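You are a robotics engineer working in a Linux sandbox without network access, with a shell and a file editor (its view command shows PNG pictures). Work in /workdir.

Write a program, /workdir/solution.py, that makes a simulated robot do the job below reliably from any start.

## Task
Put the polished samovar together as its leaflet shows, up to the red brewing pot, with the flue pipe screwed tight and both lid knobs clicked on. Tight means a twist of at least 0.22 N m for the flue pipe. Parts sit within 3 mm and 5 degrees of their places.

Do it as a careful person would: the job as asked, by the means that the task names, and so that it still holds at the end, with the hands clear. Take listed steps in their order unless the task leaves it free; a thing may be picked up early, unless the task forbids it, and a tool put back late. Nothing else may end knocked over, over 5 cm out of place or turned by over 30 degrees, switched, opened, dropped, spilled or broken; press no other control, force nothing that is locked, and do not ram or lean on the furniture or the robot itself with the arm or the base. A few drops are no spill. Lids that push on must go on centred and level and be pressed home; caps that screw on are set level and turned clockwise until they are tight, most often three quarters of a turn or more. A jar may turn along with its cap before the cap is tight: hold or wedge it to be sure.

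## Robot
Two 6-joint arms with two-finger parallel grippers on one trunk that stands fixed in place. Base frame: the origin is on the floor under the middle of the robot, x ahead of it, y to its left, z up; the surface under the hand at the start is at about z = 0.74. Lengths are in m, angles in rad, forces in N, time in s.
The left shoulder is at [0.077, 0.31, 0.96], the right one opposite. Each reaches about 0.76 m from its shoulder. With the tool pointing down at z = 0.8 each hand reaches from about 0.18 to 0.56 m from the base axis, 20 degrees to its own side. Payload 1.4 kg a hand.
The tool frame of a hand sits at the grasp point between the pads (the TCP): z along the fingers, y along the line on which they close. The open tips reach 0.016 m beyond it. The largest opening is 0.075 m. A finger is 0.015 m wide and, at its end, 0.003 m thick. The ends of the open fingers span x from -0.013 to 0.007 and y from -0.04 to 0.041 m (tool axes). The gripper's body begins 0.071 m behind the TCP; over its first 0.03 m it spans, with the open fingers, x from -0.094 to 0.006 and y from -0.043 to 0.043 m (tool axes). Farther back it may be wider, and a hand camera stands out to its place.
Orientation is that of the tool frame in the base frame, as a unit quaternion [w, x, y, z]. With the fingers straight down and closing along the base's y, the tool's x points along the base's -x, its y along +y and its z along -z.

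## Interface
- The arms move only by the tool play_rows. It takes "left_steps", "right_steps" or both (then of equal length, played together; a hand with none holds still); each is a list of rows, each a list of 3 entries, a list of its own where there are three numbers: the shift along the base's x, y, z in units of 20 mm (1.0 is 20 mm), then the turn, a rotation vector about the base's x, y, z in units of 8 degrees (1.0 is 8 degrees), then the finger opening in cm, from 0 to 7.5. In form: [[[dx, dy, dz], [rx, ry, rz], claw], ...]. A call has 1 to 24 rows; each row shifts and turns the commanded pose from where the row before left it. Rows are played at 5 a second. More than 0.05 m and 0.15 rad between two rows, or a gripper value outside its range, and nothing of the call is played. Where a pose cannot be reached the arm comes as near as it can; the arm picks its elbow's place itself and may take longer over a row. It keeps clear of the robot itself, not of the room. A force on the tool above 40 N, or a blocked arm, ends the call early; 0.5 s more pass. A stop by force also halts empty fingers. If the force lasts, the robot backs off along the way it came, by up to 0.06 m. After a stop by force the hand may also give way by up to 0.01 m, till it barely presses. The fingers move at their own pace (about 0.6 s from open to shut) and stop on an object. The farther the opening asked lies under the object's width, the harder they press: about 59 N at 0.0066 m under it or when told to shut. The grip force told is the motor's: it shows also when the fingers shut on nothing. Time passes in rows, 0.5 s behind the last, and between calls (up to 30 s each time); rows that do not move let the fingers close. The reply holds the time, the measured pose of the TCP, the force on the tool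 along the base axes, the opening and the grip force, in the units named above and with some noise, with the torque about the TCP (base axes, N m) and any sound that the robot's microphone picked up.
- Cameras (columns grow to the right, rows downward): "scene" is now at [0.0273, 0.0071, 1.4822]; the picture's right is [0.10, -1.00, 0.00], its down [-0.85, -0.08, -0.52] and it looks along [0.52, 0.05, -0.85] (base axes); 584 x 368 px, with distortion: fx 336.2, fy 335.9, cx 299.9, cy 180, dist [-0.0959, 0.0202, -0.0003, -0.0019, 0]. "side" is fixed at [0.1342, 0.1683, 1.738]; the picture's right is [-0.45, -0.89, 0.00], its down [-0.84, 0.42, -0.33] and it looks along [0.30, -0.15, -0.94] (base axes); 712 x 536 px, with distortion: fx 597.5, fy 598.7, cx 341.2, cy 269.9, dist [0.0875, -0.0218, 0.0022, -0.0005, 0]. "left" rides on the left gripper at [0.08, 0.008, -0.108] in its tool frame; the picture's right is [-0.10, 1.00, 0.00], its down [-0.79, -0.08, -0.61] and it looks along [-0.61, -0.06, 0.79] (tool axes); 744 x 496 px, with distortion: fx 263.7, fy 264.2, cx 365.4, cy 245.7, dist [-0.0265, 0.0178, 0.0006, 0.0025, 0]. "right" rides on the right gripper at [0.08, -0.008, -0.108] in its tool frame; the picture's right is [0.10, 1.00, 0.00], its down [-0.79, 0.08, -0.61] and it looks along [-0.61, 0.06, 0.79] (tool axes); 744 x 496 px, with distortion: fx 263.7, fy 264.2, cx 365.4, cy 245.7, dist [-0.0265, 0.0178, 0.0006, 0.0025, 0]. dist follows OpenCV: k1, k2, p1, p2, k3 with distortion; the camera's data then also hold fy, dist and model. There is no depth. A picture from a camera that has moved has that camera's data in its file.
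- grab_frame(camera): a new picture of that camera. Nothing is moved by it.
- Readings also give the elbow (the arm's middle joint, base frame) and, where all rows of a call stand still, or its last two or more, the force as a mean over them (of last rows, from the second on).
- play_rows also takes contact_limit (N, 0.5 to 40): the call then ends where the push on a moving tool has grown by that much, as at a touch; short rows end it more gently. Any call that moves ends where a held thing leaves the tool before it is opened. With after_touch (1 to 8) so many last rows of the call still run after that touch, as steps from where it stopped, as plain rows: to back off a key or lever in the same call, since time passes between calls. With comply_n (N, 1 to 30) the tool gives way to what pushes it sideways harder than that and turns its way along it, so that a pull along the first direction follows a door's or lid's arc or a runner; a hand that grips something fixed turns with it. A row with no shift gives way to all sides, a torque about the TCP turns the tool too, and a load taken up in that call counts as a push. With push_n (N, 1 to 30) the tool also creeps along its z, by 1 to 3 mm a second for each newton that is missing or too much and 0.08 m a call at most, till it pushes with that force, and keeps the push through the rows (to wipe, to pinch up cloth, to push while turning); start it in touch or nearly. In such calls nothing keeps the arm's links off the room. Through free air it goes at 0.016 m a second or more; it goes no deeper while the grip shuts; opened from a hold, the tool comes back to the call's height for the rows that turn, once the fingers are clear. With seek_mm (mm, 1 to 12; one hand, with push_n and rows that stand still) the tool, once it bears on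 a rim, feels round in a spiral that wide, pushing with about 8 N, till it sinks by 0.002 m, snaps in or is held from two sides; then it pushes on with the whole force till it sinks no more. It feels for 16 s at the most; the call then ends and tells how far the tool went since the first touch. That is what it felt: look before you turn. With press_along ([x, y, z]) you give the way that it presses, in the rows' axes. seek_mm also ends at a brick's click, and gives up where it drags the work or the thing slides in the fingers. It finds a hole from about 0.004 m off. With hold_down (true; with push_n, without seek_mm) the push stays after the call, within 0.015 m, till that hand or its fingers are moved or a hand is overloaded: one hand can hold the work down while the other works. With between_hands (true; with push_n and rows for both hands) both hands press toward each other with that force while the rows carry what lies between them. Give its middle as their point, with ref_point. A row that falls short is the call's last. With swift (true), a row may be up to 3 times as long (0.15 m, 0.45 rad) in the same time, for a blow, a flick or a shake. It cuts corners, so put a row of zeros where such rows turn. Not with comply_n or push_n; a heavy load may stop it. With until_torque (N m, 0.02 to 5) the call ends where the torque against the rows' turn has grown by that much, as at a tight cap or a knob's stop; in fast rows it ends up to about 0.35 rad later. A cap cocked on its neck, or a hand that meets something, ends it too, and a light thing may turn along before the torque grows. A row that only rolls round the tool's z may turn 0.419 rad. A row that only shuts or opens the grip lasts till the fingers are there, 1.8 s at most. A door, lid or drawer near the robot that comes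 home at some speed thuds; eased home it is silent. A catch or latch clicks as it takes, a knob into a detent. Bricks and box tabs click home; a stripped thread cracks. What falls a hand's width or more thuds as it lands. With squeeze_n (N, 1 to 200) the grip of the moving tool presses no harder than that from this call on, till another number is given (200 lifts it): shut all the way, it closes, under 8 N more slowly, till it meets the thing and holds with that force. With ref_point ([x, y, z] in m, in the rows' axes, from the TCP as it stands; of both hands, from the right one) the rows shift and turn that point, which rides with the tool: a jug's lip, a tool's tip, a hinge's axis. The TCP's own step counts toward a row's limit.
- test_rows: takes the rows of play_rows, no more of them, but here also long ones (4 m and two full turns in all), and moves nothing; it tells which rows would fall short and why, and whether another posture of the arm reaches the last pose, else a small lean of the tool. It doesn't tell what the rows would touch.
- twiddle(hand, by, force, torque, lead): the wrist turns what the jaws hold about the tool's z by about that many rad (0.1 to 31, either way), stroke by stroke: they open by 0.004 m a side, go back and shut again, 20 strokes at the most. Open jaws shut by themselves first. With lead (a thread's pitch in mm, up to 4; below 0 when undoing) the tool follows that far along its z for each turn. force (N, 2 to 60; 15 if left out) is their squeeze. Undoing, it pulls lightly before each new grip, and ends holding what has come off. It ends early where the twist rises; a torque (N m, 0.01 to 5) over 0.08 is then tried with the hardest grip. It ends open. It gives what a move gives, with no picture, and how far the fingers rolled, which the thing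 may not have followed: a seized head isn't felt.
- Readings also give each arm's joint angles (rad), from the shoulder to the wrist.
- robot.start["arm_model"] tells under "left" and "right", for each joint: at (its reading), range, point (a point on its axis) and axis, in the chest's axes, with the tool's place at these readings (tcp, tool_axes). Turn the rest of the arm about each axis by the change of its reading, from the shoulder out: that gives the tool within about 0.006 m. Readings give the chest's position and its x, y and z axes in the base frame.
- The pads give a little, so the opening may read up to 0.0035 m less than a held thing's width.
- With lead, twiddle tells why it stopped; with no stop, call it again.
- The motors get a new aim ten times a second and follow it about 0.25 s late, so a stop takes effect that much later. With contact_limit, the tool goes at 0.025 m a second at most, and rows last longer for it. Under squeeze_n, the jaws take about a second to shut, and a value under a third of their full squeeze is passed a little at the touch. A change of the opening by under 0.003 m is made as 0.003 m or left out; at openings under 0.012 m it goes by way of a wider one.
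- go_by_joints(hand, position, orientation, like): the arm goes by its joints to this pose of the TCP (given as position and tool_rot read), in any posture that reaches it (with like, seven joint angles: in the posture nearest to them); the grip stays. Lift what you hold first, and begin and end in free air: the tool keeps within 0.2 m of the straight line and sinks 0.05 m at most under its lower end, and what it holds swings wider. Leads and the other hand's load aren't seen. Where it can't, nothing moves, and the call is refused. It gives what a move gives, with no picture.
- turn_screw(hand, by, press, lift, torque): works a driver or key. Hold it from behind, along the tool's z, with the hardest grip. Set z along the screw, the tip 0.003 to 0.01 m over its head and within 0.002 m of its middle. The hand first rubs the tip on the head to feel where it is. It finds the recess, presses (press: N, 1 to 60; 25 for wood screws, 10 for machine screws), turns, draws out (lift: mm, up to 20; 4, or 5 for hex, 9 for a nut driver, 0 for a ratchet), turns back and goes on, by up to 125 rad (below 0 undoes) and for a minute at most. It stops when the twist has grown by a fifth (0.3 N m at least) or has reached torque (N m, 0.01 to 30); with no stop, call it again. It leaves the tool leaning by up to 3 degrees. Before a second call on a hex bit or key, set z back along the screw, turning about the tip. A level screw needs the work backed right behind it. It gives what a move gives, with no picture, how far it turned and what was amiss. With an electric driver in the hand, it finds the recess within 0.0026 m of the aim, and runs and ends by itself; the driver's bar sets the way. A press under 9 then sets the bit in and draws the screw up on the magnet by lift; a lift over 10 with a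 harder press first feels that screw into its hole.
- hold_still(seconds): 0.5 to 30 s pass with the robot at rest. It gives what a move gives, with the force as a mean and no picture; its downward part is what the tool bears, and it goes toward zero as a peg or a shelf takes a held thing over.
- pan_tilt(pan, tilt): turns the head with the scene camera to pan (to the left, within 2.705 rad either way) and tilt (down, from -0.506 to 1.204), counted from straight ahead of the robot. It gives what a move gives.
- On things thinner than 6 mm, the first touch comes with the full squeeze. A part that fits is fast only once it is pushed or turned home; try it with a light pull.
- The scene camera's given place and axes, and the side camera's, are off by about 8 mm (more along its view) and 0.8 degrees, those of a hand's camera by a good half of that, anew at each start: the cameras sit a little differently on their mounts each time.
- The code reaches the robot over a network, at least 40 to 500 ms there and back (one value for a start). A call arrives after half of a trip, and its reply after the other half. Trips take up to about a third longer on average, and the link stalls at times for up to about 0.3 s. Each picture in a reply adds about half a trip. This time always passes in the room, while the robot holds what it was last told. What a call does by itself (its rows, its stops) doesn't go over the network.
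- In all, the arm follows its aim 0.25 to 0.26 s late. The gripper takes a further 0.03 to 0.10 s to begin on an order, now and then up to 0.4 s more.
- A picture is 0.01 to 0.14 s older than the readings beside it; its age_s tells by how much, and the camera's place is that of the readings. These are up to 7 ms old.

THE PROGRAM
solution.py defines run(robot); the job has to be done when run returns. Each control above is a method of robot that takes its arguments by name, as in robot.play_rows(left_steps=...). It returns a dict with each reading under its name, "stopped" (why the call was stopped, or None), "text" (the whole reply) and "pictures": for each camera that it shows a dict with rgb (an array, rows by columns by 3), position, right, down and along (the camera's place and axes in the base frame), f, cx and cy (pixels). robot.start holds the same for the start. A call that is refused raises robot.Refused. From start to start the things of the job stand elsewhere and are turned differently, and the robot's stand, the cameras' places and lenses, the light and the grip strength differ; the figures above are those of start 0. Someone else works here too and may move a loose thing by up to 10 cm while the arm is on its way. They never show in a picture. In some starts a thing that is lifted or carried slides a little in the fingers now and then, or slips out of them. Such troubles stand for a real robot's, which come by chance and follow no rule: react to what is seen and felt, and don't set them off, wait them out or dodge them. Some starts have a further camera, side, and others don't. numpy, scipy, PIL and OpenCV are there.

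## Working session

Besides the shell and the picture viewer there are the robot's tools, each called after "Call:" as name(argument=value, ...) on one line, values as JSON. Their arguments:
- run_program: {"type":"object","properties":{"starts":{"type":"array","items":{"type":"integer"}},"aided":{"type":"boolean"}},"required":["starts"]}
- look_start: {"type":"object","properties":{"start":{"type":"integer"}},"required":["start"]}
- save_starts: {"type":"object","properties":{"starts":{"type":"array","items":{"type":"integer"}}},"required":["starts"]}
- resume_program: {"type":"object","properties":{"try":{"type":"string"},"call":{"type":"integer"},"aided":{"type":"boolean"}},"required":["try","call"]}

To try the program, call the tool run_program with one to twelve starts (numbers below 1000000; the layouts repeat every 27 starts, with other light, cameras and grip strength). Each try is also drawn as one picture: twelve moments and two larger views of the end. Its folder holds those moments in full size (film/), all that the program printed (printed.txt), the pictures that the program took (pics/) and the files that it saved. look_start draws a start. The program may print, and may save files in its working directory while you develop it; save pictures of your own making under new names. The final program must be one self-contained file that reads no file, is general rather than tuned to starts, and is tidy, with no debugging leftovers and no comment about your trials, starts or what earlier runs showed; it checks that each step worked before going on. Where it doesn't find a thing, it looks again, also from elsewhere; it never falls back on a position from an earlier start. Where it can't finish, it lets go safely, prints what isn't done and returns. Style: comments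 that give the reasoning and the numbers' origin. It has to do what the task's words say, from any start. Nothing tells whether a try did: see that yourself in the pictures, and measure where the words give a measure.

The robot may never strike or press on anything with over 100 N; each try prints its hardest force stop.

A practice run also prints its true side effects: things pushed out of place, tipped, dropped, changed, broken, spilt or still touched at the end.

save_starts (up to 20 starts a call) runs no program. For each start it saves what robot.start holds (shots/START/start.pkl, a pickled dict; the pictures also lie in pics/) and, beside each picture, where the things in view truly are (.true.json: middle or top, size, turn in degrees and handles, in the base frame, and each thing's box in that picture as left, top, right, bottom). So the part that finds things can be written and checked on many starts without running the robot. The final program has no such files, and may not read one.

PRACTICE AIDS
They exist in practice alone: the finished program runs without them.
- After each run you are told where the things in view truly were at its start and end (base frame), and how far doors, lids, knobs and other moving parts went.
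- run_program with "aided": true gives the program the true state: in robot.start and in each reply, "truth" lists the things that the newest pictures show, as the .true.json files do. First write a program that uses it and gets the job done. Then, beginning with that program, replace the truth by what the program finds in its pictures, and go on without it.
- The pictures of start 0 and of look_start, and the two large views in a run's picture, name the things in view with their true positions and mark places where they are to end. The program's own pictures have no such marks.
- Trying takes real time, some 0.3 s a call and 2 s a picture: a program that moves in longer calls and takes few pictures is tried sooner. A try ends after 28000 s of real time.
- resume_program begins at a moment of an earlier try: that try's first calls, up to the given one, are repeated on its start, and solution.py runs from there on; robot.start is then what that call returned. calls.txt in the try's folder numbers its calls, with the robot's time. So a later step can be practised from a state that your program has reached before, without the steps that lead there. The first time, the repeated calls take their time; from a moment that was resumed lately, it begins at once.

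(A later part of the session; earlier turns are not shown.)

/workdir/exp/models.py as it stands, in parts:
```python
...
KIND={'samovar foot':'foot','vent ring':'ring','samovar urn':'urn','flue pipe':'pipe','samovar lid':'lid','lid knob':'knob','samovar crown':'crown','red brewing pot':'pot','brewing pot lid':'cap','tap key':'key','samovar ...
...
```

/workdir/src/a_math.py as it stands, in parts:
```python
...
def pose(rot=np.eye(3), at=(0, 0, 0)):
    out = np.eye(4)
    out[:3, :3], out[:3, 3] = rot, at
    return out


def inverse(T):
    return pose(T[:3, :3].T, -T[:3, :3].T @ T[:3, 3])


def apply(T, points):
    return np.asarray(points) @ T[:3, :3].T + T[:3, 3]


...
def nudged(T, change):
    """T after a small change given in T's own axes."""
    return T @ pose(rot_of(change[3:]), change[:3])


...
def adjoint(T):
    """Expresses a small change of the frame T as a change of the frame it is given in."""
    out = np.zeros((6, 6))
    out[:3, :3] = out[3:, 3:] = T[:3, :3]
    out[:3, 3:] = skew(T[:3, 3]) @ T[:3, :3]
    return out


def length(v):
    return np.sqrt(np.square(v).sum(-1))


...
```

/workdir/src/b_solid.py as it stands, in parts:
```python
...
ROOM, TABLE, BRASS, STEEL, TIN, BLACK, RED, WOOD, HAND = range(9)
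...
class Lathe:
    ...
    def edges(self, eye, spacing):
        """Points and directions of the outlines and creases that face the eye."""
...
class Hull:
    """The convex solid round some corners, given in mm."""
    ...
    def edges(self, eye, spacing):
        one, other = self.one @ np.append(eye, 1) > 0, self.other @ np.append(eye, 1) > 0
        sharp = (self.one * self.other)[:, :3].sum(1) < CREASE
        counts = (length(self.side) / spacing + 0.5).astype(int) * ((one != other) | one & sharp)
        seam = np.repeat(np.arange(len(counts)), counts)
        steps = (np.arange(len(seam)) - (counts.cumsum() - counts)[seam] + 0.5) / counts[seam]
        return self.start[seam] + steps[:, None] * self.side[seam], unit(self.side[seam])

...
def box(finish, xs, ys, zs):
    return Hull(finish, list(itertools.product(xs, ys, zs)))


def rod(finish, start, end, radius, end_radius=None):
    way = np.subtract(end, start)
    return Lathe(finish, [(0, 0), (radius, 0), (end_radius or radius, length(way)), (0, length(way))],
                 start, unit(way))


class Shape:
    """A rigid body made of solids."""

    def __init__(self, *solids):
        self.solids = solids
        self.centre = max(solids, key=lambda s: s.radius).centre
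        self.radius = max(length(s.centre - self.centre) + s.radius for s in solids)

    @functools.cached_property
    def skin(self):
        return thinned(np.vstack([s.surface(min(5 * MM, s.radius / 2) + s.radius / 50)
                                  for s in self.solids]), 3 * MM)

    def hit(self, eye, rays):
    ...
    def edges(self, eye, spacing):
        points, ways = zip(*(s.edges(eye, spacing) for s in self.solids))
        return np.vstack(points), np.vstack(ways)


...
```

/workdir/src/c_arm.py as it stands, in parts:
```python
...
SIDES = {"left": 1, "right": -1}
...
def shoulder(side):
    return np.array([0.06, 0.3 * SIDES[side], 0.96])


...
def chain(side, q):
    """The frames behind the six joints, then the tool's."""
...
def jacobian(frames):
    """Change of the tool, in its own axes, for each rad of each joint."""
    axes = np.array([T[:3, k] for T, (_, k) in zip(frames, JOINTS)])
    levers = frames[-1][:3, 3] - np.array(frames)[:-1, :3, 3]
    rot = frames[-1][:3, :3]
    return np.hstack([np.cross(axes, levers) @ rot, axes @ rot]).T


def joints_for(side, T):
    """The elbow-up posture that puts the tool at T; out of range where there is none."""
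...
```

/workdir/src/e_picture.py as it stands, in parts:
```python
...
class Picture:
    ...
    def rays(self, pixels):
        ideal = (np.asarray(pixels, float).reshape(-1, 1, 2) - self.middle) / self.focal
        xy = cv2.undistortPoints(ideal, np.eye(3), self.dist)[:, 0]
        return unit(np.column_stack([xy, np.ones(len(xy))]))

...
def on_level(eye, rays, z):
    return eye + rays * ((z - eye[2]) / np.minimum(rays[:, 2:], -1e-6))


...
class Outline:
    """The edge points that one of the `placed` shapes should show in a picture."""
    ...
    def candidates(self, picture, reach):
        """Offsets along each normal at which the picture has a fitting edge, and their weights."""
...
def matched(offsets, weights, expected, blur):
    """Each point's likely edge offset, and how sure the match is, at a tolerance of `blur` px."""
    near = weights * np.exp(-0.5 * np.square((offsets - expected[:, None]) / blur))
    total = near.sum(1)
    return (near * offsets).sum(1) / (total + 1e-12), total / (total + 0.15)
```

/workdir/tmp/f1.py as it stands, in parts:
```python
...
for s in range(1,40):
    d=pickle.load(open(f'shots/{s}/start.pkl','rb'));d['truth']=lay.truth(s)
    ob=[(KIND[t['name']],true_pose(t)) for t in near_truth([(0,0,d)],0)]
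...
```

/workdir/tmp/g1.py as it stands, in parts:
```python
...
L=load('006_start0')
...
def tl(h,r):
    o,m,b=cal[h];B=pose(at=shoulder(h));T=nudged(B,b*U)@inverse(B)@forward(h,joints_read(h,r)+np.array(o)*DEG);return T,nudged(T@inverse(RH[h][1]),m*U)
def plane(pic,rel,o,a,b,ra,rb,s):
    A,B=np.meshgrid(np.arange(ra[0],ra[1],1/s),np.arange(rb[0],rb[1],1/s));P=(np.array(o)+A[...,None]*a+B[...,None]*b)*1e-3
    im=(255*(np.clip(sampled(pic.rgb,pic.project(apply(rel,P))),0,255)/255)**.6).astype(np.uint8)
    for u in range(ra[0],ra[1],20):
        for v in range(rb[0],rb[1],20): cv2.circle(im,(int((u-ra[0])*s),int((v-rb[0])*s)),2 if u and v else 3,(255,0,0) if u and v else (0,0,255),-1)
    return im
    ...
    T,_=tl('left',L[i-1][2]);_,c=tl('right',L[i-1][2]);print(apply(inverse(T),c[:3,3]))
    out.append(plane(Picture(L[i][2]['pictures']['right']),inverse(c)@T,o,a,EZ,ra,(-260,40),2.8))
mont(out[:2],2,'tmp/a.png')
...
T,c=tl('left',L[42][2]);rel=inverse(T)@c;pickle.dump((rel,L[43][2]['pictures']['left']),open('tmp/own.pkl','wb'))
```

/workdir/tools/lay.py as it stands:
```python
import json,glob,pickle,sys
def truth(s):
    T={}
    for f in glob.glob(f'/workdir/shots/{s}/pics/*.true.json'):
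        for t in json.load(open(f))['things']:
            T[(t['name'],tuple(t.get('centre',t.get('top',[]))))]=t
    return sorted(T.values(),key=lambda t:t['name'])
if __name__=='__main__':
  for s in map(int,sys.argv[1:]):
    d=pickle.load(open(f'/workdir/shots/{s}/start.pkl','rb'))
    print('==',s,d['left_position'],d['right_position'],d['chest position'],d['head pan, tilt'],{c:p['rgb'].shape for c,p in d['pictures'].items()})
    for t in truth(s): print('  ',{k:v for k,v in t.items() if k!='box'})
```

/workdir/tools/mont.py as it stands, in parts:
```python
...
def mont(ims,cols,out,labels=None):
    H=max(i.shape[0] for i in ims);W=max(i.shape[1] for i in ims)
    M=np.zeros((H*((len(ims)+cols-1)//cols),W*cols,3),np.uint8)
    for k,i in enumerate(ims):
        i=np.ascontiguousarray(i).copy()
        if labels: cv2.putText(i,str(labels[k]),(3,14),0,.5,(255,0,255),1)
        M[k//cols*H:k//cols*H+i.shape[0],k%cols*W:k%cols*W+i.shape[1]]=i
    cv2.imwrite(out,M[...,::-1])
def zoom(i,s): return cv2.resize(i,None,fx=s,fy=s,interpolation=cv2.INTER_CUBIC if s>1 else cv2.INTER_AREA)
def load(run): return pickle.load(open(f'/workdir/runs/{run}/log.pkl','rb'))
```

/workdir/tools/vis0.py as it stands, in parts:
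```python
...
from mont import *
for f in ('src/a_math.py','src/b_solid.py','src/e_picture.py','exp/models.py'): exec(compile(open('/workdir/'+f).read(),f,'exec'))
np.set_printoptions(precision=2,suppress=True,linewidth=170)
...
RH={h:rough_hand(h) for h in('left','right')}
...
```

View /workdir/tmp/a.png

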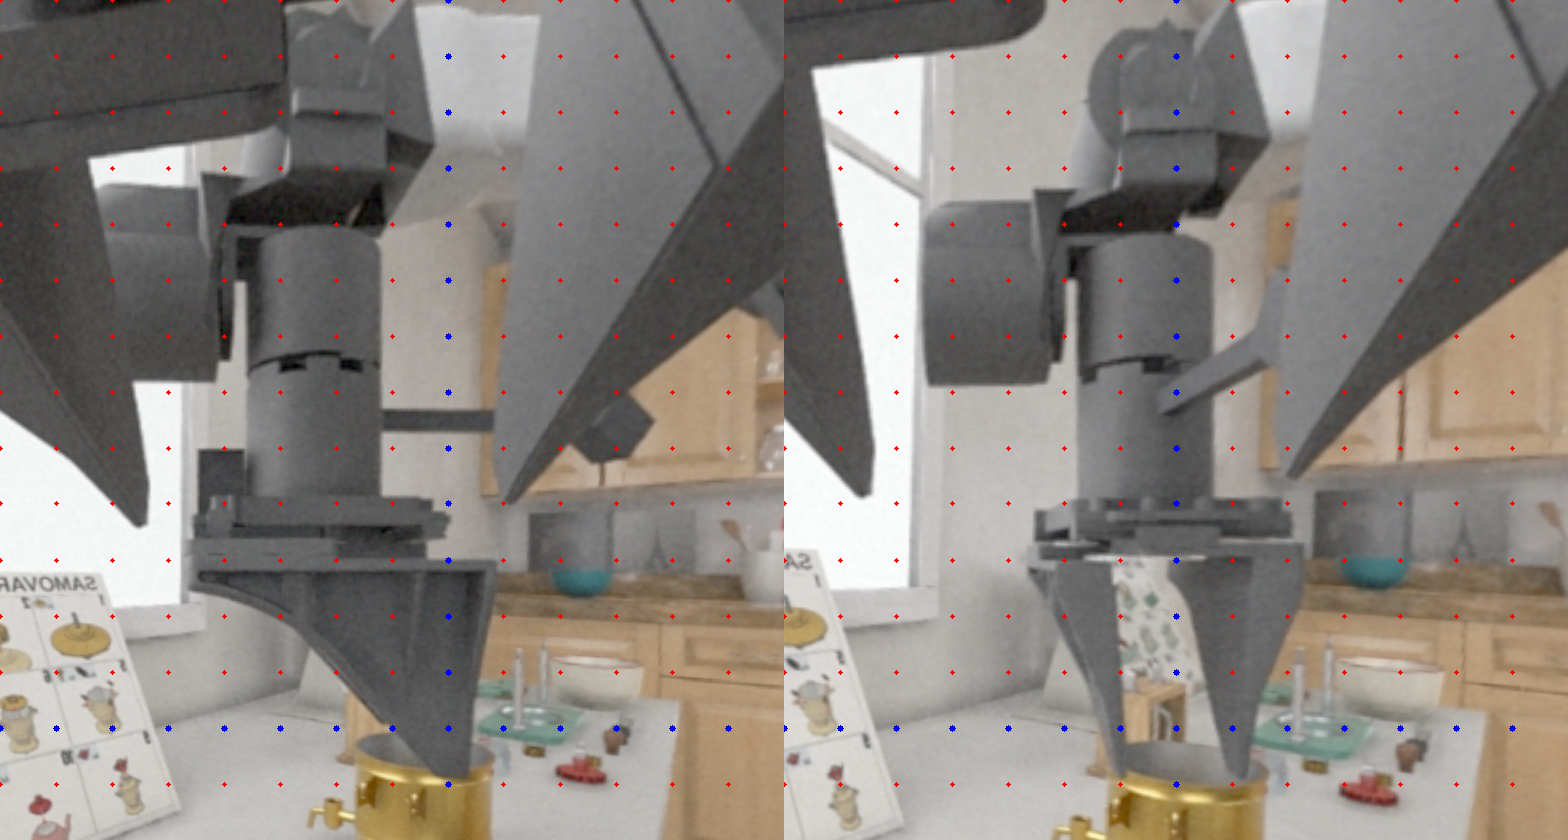

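View /workdir/tmp/b.png

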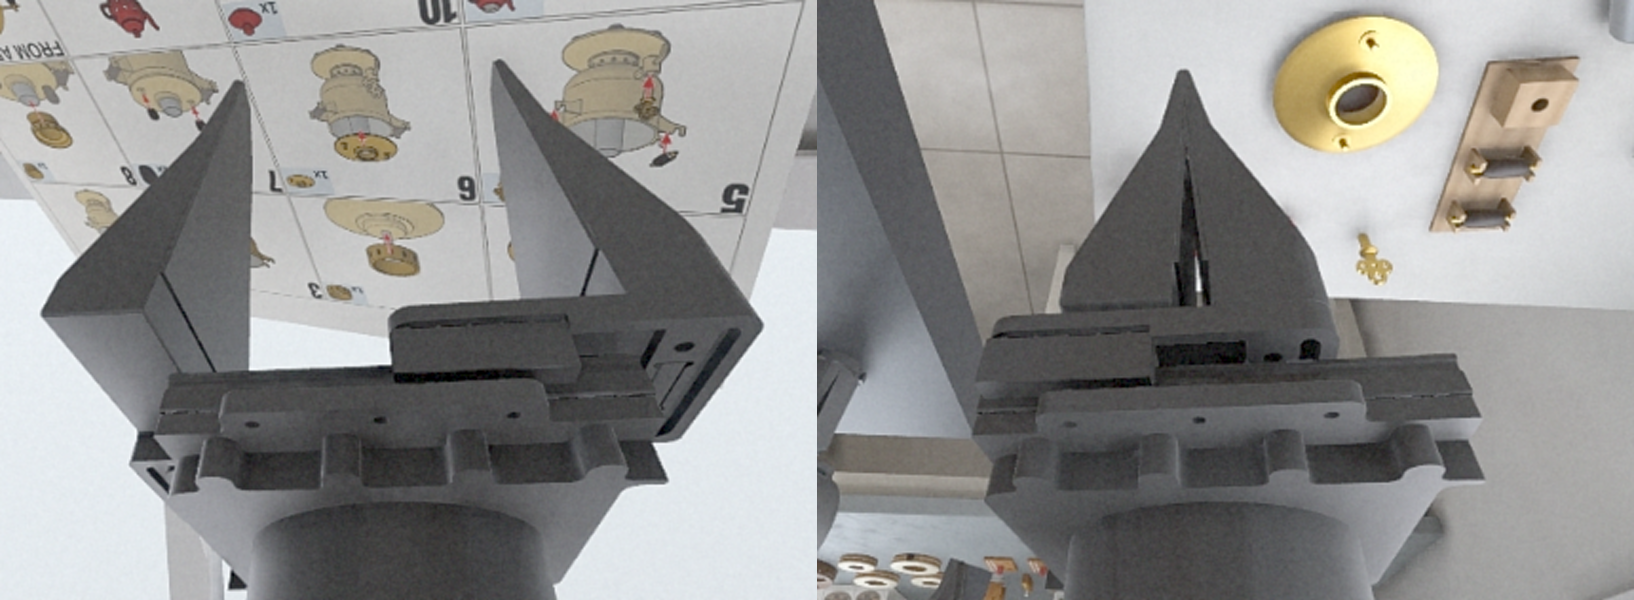

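```bash
cd /workdir; python - <<'E'
s=open('src/b_solid.py').read()
s=s.replace('''    """A rigid body made of solids."""

    def __init__(self, *solids):
        self.solids = solids
''','''    """A rigid body made of solids. The `rough` ones only hide and obstruct: their edges are not used."""

    def __init__(self, *exact, rough=()):
        self.exact = exact
        self.solids = solids = (*exact, *rough)
''').replace("points, ways = zip(*(s.edges(eye, spacing) for s in self.solids))","points, ways = zip(*(s.edges(eye, spacing) for s in self.exact))")
open('src/b_solid.py','w').write(s)
E
cat > tmp/g2.py <<'E'
exec(open('/workdir/tmp/g1.py').read().split('def plane')[0])
from scipy.spatial import cKDTree
PINFO.clear();PV.clear()
def finger(sg):
    _cur[0]='f'
    # levels: z, front x, back x, inner y, outer y (front), outer y (back)
    t='A' if sg<0 else 'B'
    lv=[(P('z0',16,.5),P('f0',6.5,1),P('b0',-2.5),P('i0',0,.1),P('o0',1.5),P('o0',1.5)),
        (P('z1',-3,4),P('f1',7.5),P('b1',-20),P('i1',.3,.3),P('o1',6),P('ob1',5)),
        (P('z2',-40,.01),P('f2',12.5),P('b2',-55),P('i2',1.5,.7),P('o2'+t,19),P('ob2',12))]
    def cs(l): z,f,b,i,o,ob=l;return [(f,sg*i,z),(f,sg*o,z),(b,sg*i,z),(b,sg*ob,z)]
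    top=(-62,17,-94,1,27,27)
    rough=[Hull(HAND,cs((-38,14,-58,0.5,21,14))+cs(top)+cs((-50,16,-92,1,27,27)))]
    if sg>0: rough.append(box(HAND,(-20,18),(-48,27),(-72,-55)))
    return Shape(Hull(HAND,cs(lv[0])+cs(lv[1])),Hull(HAND,cs(lv[1])+cs(lv[2])),rough=rough)
BODY=Shape(rough=[box(HAND,(-95,8),(-50,50),(-86,-62)),rod(HAND,(-44,0,-86),(-44,0,-190),30)])
G=[]  # (picture, opening, group, base rel cam-in-tool, prior)
for s in range(40):
    d=pickle.load(open(f'shots/{s}/start.pkl','rb'))
    for h in SIDES: G.append((d['pictures'][h],.075,(s,h),inverse(RH[h][1]),np.r_[3,3,6,.4,.4,.4]*U))
for i,(n,k,r) in enumerate(L):
    if r.get('tag') in('own','leaf'):
        h=list(r['pictures'])[0];j=i-1 if 't' in L[i-1][2] else i-2
        G.append((r['pictures'][h],L[j][2][h+'_grip_width'],(0,h),inverse(RH[h][1]),np.r_[3,3,6,.4,.4,.4]*U))
    if r.get('tag')=='grip':
        G.append((r['pictures']['right'],L[i-1][2]['left_grip_width'],('side',i),inverse(tl('left',L[i-1][2])[0])@tl('right',L[i-1][2])[1],np.r_[1.5,1.5,1.5,.3,.3,.3]*U))
M={g[2]:np.zeros(6) for g in G};finger(1);finger(-1);names=list(PINFO);PV.update({n:PINFO[n][0] for n in names})
def outl(g,pic,FS):
    cam=pic.told;T=cam@inverse(nudged(g[3],M[g[2]]));pl=[(FS[s],T@pose(at=[0,s*g[1]/2,0])) for s in(-1,1)]+[(BODY,T)]
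    if g[2][0]=='side': pl.append((RH['right'][0],cam@RH['right'][1]))
    return [(s,Outline(pic,cam,pl,k),inverse(cam)@pl[k][1]) for k,s in enumerate((-1,1))]
for it,blur in enumerate([8,5,3,2,2,1.5,1.2,1,.8,.6,.6]):
    FS={s:finger(s) for s in(-1,1)};pert=[]
    for n in names: PV[n]+=1e-3;pert.append({s:finger(s) for s in(-1,1)});PV[n]-=1e-3
    n0=len(names);keys=list(M);N=n0+6*len(keys);H=np.zeros((N,N));gr=np.zeros(N);st=[];seen=set()
    for j,n in enumerate(names): H[j,j]+=1/PINFO[n][1]**2*(1e6 if it<3 else 4);gr[j]+=(PINFO[n][0]-PV[n])/PINFO[n][1]**2*4
    for g in G:
        pic=Picture(g[0]);c=n0+6*keys.index(g[2])+np.arange(6)
        if g[2] not in seen: H[c,c]+=4/g[4]**2;gr[c]-=4*M[g[2]]/g[4]**2;seen.add(g[2])
        for s,o,sa in outl(g,pic,FS):
            if len(o.pixels)<5: continue
            pixel=length(apply(sa,FS[s].centre))/pic.focal[0];Js=[]
            for sh in pert:
                p,_=sh[s].edges(inverse(sa)[:3,3],o.spacing*pixel);d,nn=cKDTree(p).query(o.local);Js.append(((p[nn]-o.local)*o.jacobian[:,:3]).sum(1)/1e-3*(d<5e-5))
            J=np.hstack([np.array(Js).T,-o.jacobian@adjoint(inverse(sa))]);cols=np.r_[np.arange(n0),c]
            y,q=matched(*o.candidates(pic,2.5*blur+1),np.zeros(len(J)),blur);w=q*np.where(o.signed,1,.3 if blur<2 else 0)
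            H[np.ix_(cols,cols)]+=J.T@(J*w[:,None]);gr[cols]+=J.T@(w*y);st.append((q.mean(),np.sqrt((w*y*y).sum()/(w.sum()+1e-9))))
    d=np.linalg.solve(H,gr)
    for j,n in enumerate(names): PV[n]+=d[j]
    for j,k in enumerate(keys): M[k]+=d[n0+6*j:][:6]
print(np.mean(st,0),{n[2:]:round(float(PV[n]),1) for n in names})
for h in SIDES:
    A=np.array([M[k]/U for k in M if k[1]==h]);print(h,A.mean(0),A.std(0),A[0])
print(np.array([M[k]/U for k in M if k[0]=='side']))
out=[]
for g in (G[2],G[5],G[80],G[87]):
    im=zoom((255*(g[0]['rgb']/255)**.6).astype(np.uint8),3)
    for s,o,_ in outl(g,Picture(g[0]),FS):
        for p,sg in zip(o.pixels,o.signed): cv2.circle(im,tuple(np.round((p*3+1)*16).astype(int)),14,(0,255,255) if sg else (255,0,255),-1,cv2.LINE_AA,4)
    out.append(im[600:1080,800:1600] if g[2][0]!='side' else im[240:720,800:1600])
mont(out,2,'tmp/a.png')
E
export OMP_NUM_THREADS=1 OPENBLAS_NUM_THREADS=1; python tmp/g2.py
```

```text
[0.51 0.46] {'z0': 15.5, 'f0': 6.5, 'b0': -4.3, 'i0': -0.0, 'o0': 3.2, 'z1': 0.2, 'f1': 5.8, 'b1': -17.7, 'i1': -0.0, 'o1': 5.5, 'ob1': 4.8, 'z2': -40.0, 'f2': 8.1, 'b2': -55.2, 'i2': 2.7, 'o2B': 16.4, 'ob2': 17.1, 'o2A': 16.2}
left [-0.45 -0.96  1.16  0.02 -0.02 -0.04] [2.77 2.52 4.71 0.13 0.13 0.18] [-4.46 -0.58 -6.25 -0.01  0.01 -0.27]
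right [ 0.74  0.39  1.14 -0.03  0.01  0.02] [2.24 2.42 6.09 0.12 0.1  0.17] [ 4.58  3.41 10.82 -0.28  0.13  0.03]
[[ 0.27  0.92  0.6  -0.17  0.02  0.03]
 [-0.61  0.79  0.38 -0.18  0.04 -0.1 ]
 [-0.94  0.74  0.33 -0.18 -0.08 -0.06]
 [ 0.52  0.19 -0.01 -0.02  0.07  0.03]
 [-0.39  0.72  0.5  -0.13 -0.05 -0.01]
 [-1.41  0.99  0.12 -0.12 -0.07 -0.07]]
```

View /workdir/tmp/a.png

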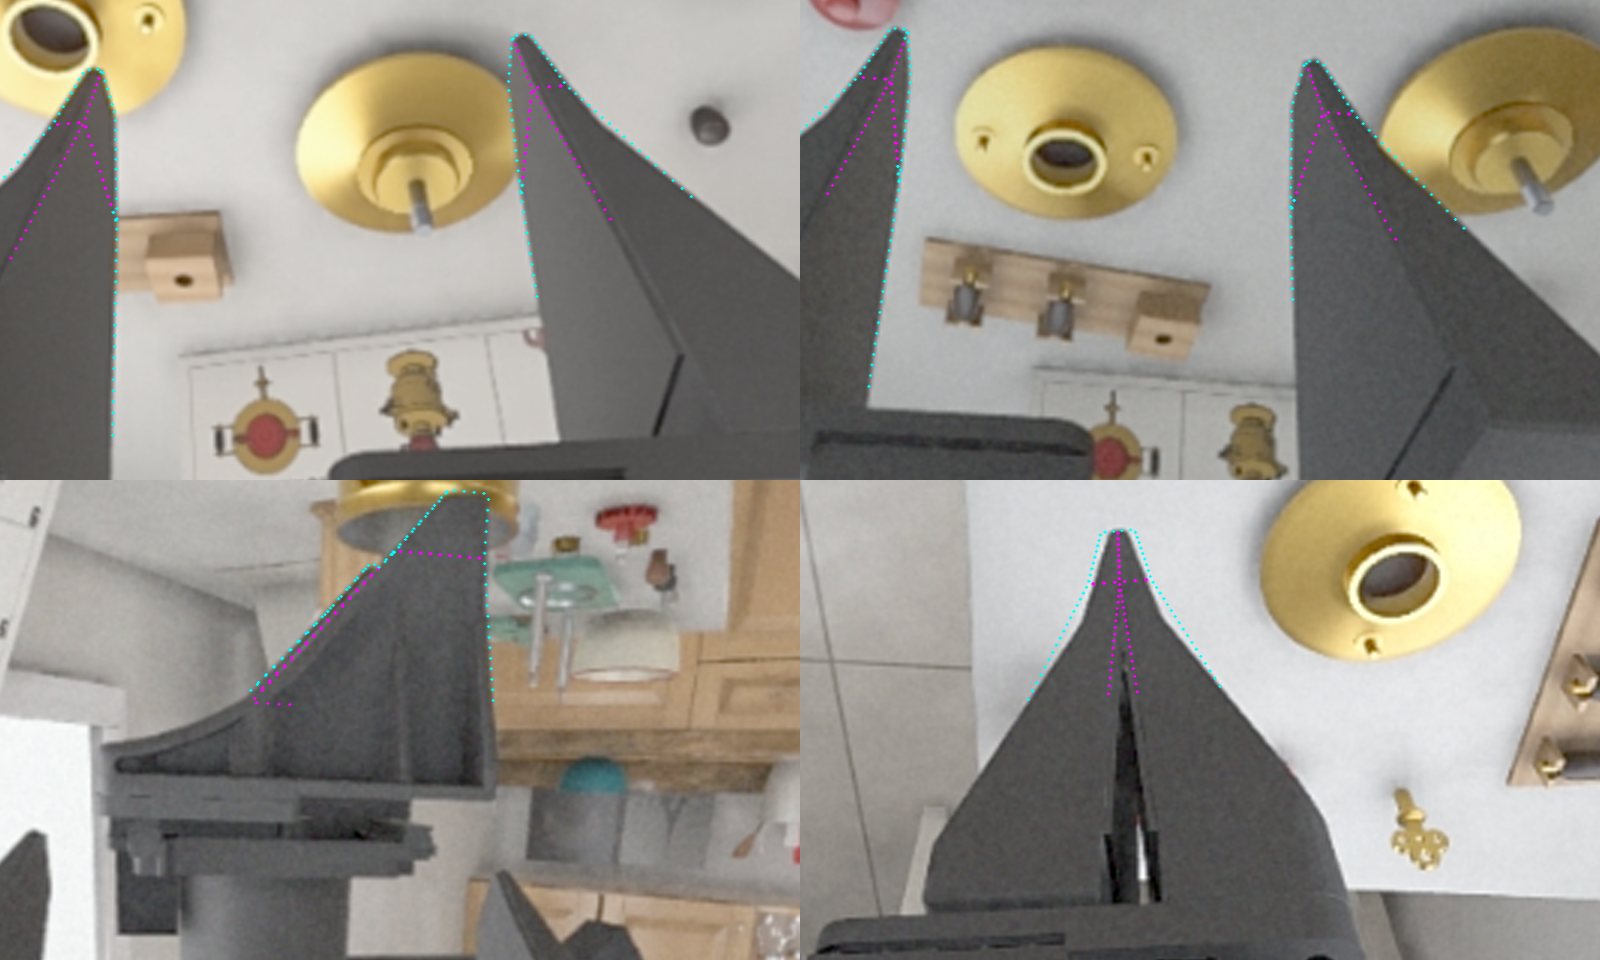

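```bash
cd /workdir; export OMP_NUM_THREADS=1 OPENBLAS_NUM_THREADS=1
sed -i "s/P('z1',-3,4),P('f1',7.5),P('b1',-20)/P('z1',-10,1.5),P('f1',6.5),P('b1',-27)/; s/if r.get('tag') in('own','leaf'):/if r.get('tag') in('own','leaf') and i!=18:/; s/P('f2',12.5)/P('f2',8)/; s/P('o2'+t,19)/P('o2',17)/" tmp/g2.py; python tmp/g2.py 2>&1 | head -3 > tmp/g2.out &
cat > tmp/h1.py <<'E'
exec(open('/workdir/tools/vis0.py').read());exec(open('src/c_arm.py').read())
import lay
for s in range(27):
    T=[t for t in lay.truth(s) if t['name'] in KIND and KIND[t['name']]!='holder']
    r=lambda t:min(length((np.array(t['centre'])-shoulder(h))[:2]) for h in SIDES)
    print(s,'foot',[t['centre'][:2] for t in T if t['name']=='samovar foot'][0],' '.join(f"{KIND[t['name']]}:{r(t):.2f}" for t in sorted(T,key=r)[::-1] if r(t)>.575 or t['centre'][0]<.235))
L=load('004_start0');h='right'
def rd(r,h): q=r[h+'_tool_rot'];return pose(Rotation.from_quat(q[1:]+q[:1]).as_matrix(),r[h+'_position'])
E=[];Tq=[]
for run in('004_start0','005_start0'):
  for n,k,r in load(run):
    if 'cmd' in r and h+'_steps' in k:
        T=rd(r,h);q=joints_for(h,T);E.append(joints_for(h,r['cmd'][h])-q);Tq.append(-jacobian(chain(h,q)).T@np.r_[T[:3,:3].T@r[h+'_force'],T[:3,:3].T@r[h+'_moment']])
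E=np.array(E);Tq=np.array(Tq)
for j in range(6): print(j,np.polyfit(E[:,j],Tq[:,j],1),np.corrcoef(E[:,j],Tq[:,j])[0,1].round(2),np.percentile(E[:,j]*1e3,[2,10,25,50,75,90,98]))
print((E[3:34]*1e3).T.round(0).astype(int))
np.set_printoptions(precision=5)
for h in SIDES:
    A=[]
    for s in range(40):
        d=pickle.load(open(f'shots/{s}/start.pkl','rb'));m=d['arm_model'][h];p=d['pictures'][h]
        A.append(inverse(pose(np.array(m['tool_axes']).T,np.array(m['tcp'])+[0,0,.96]))@pose(np.column_stack([p['right'],p['down'],p['along']]),p['position']))
    print(np.mean(A,0)[:3],np.std(A,0).max(),Rotation.from_matrix(np.mean(A,0)[:3,:3]).as_euler('ZXZ'))
d=pickle.load(open(f'shots/1/start.pkl','rb'));pic=Picture(d['pictures']['scene'])
for z in(.88,.893): print(on_level(pic.told[:3,3],pic.rays([[107,231],[503,247],[72,352]])@pic.told[:3,:3].T,z).round(3).tolist())
E
python tmp/h1.py; wait; cat tmp/g2.out
```

```text
0 foot [0.468, 0.079] pipe:0.61 handle:0.58
1 foot [0.461, 0.005] crown:0.24
2 foot [0.458, 0.075] key:0.66 knob:0.61 handle:0.59 ring:0.58
3 foot [0.481, 0.178] cap:0.69 handle:0.69 handle:0.63 lid:0.58 pipe:0.17
4 foot [0.453, -0.009] knob:0.60
5 foot [0.52, 0.092] 
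6 foot [0.448, 0.219] cap:0.66 handle:0.60
7 foot [0.498, 0.124] 
8 foot [0.487, 0.033] 
9 foot [0.474, 0.072] handle:0.62 handle:0.62 pipe:0.60
10 foot [0.588, 0.143] handle:0.64 handle:0.62
11 foot [0.468, 0.195] key:0.65 handle:0.60 ring:0.59 handle:0.59 pipe:0.58
12 foot [0.486, 0.072] pipe:0.59 cap:0.59 key:0.58
13 foot [0.455, 0.041] key:0.63 cap:0.61 pipe:0.61
14 foot [0.457, 0.195] key:0.64
15 foot [0.492, 0.221] handle:0.61 handle:0.61 knob:0.59 pipe:0.58
16 foot [0.449, 0.169] pipe:0.59
17 foot [0.481, 0.158] cap:0.58
18 foot [0.271, 0.283] knob:0.32
19 foot [0.497, 0.113] knob:0.65 key:0.61 handle:0.60 pipe:0.58 handle:0.58
20 foot [0.49, 0.128] handle:0.61 pipe:0.61 handle:0.59
21 foot [0.524, 0.014] key:0.66 handle:0.59 handle:0.59
22 foot [0.507, 0.097] 
23 foot [0.47, 0.116] cap:0.68
24 foot [0.476, 0.137] ring:0.18
25 foot [0.492, 0.136] handle:0.60 key:0.60 cap:0.59
26 foot [0.452, -0.064] key:0.60 pipe:0.59 knob:0.58
0 [30.51 -0.01] 0.52 [-9.43 -6.35 -4.9  -2.74  1.06  4.92  6.4 ]
1 [-8.82 -0.22] -0.24 [-23.02 -19.65 -14.67 -11.41   7.65  10.83  14.25]
2 [74.45  0.12] 0.74 [-19.3  -13.85  -9.49  -3.85   7.65  11.44  13.59]
3 [-40.86   0.11] -0.47 [-12.34  -9.96  -3.4    2.95   6.78  12.85  18.45]
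4 [-0.13  0.02] -0.01 [-7.19 -6.95 -6.54 -4.79  0.38  4.76  6.81]
5 [ 3.15 -0.  ] 0.2 [-12.04  -9.35  -4.75  -1.21   1.77   6.51   8.78]
[[ -4  -6  -5  -5  -4  -4  -5  -4  -4  -3  -2  -1  -1   0   0  -2  -1  -2  -3   0   0  -2  -3  -3  -1   1   7   4   7   6   6]
 [ 10   9   9  11  11   9  11   2  -5 -11 -15 -15 -14 -14 -12 -13 -12 -13 -13 -12 -13 -12 -10 -11 -12  -9  -9  -8  -6  -3  -3]
 [-13 -14  -9 -13 -10  -7 -10   2   8   7   9   8   8  11   8  11  12  12  10   0  -7  -9  -7  -6  -7  -9  -4  -6  -9 -10 -10]
 [ 13  12   7   9   8   5   8   5   4   3  -1  -4  -7  -9 -10 -11 -12 -13  -9  -3   3   7   6   4   4   7   4   5   5   7   6]
 [ -5  -7  -7  -7  -7  -7  -7  -7  -7  -8  -5  -7  -7  -7  -7  -7  -7  -7  -7  -6  -4  -7  -7  -7  -6  -7  -5  -5  -5  -5  -3]
 [ -6  -8  -5  -5  -4  -4  -5  -4  -4  -3  -4  -3  -1  -2  -2  -2  -1  -2  -1   0   1  -2  -3  -1  -1   3   9   6   9   8   8]]
[[-0.09729 -0.7869  -0.60938  0.07982]
 [ 0.99527 -0.07686 -0.05969  0.00784]
 [ 0.00014 -0.61229  0.79064 -0.10779]] 0.0010111802194668377 [-1.47317  0.65895  3.14138]
[[ 0.09763 -0.78692 -0.60929  0.07982]
 [ 0.99523  0.07727  0.05967 -0.00784]
 [ 0.00014 -0.61219  0.79072 -0.10693]] 0.0010219005306571869 [-1.66841  0.65883  3.14138]
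[[0.161, 0.418, 0.88], [0.169, -0.413, 0.88], [-0.07, 0.417, 0.88]]
[[0.158, 0.409, 0.893], [0.166, -0.404, 0.893], [-0.068, 0.408, 0.893]]
[0.52 0.36] {'z0': 15.4, 'f0': 6.4, 'b0': -5.0, 'i0': -0.0, 'o0': 3.0, 'z1': -6.2, 'f1': 6.4, 'b1': -23.4, 'i1': 0.2, 'o1': 6.3, 'ob1': 6.2, 'z2': -40.0, 'f2': 7.2, 'b2': -55.3, 'i2': 2.8, 'o2': 17.7, 'ob2': 17.7}
left [-0.47 -0.78  1.17  0.01 -0.01 -0.01] [2.79 2.53 4.73 0.13 0.13 0.19] [-4.8  -0.22 -6.33  0.03  0.14 -0.26]
right [ 0.78  0.58  0.78 -0.04  0.03  0.05] [2.39 2.4  6.24 0.12 0.11 0.18] [ 4.51  3.49 10.82 -0.34  0.15  0.06]
```

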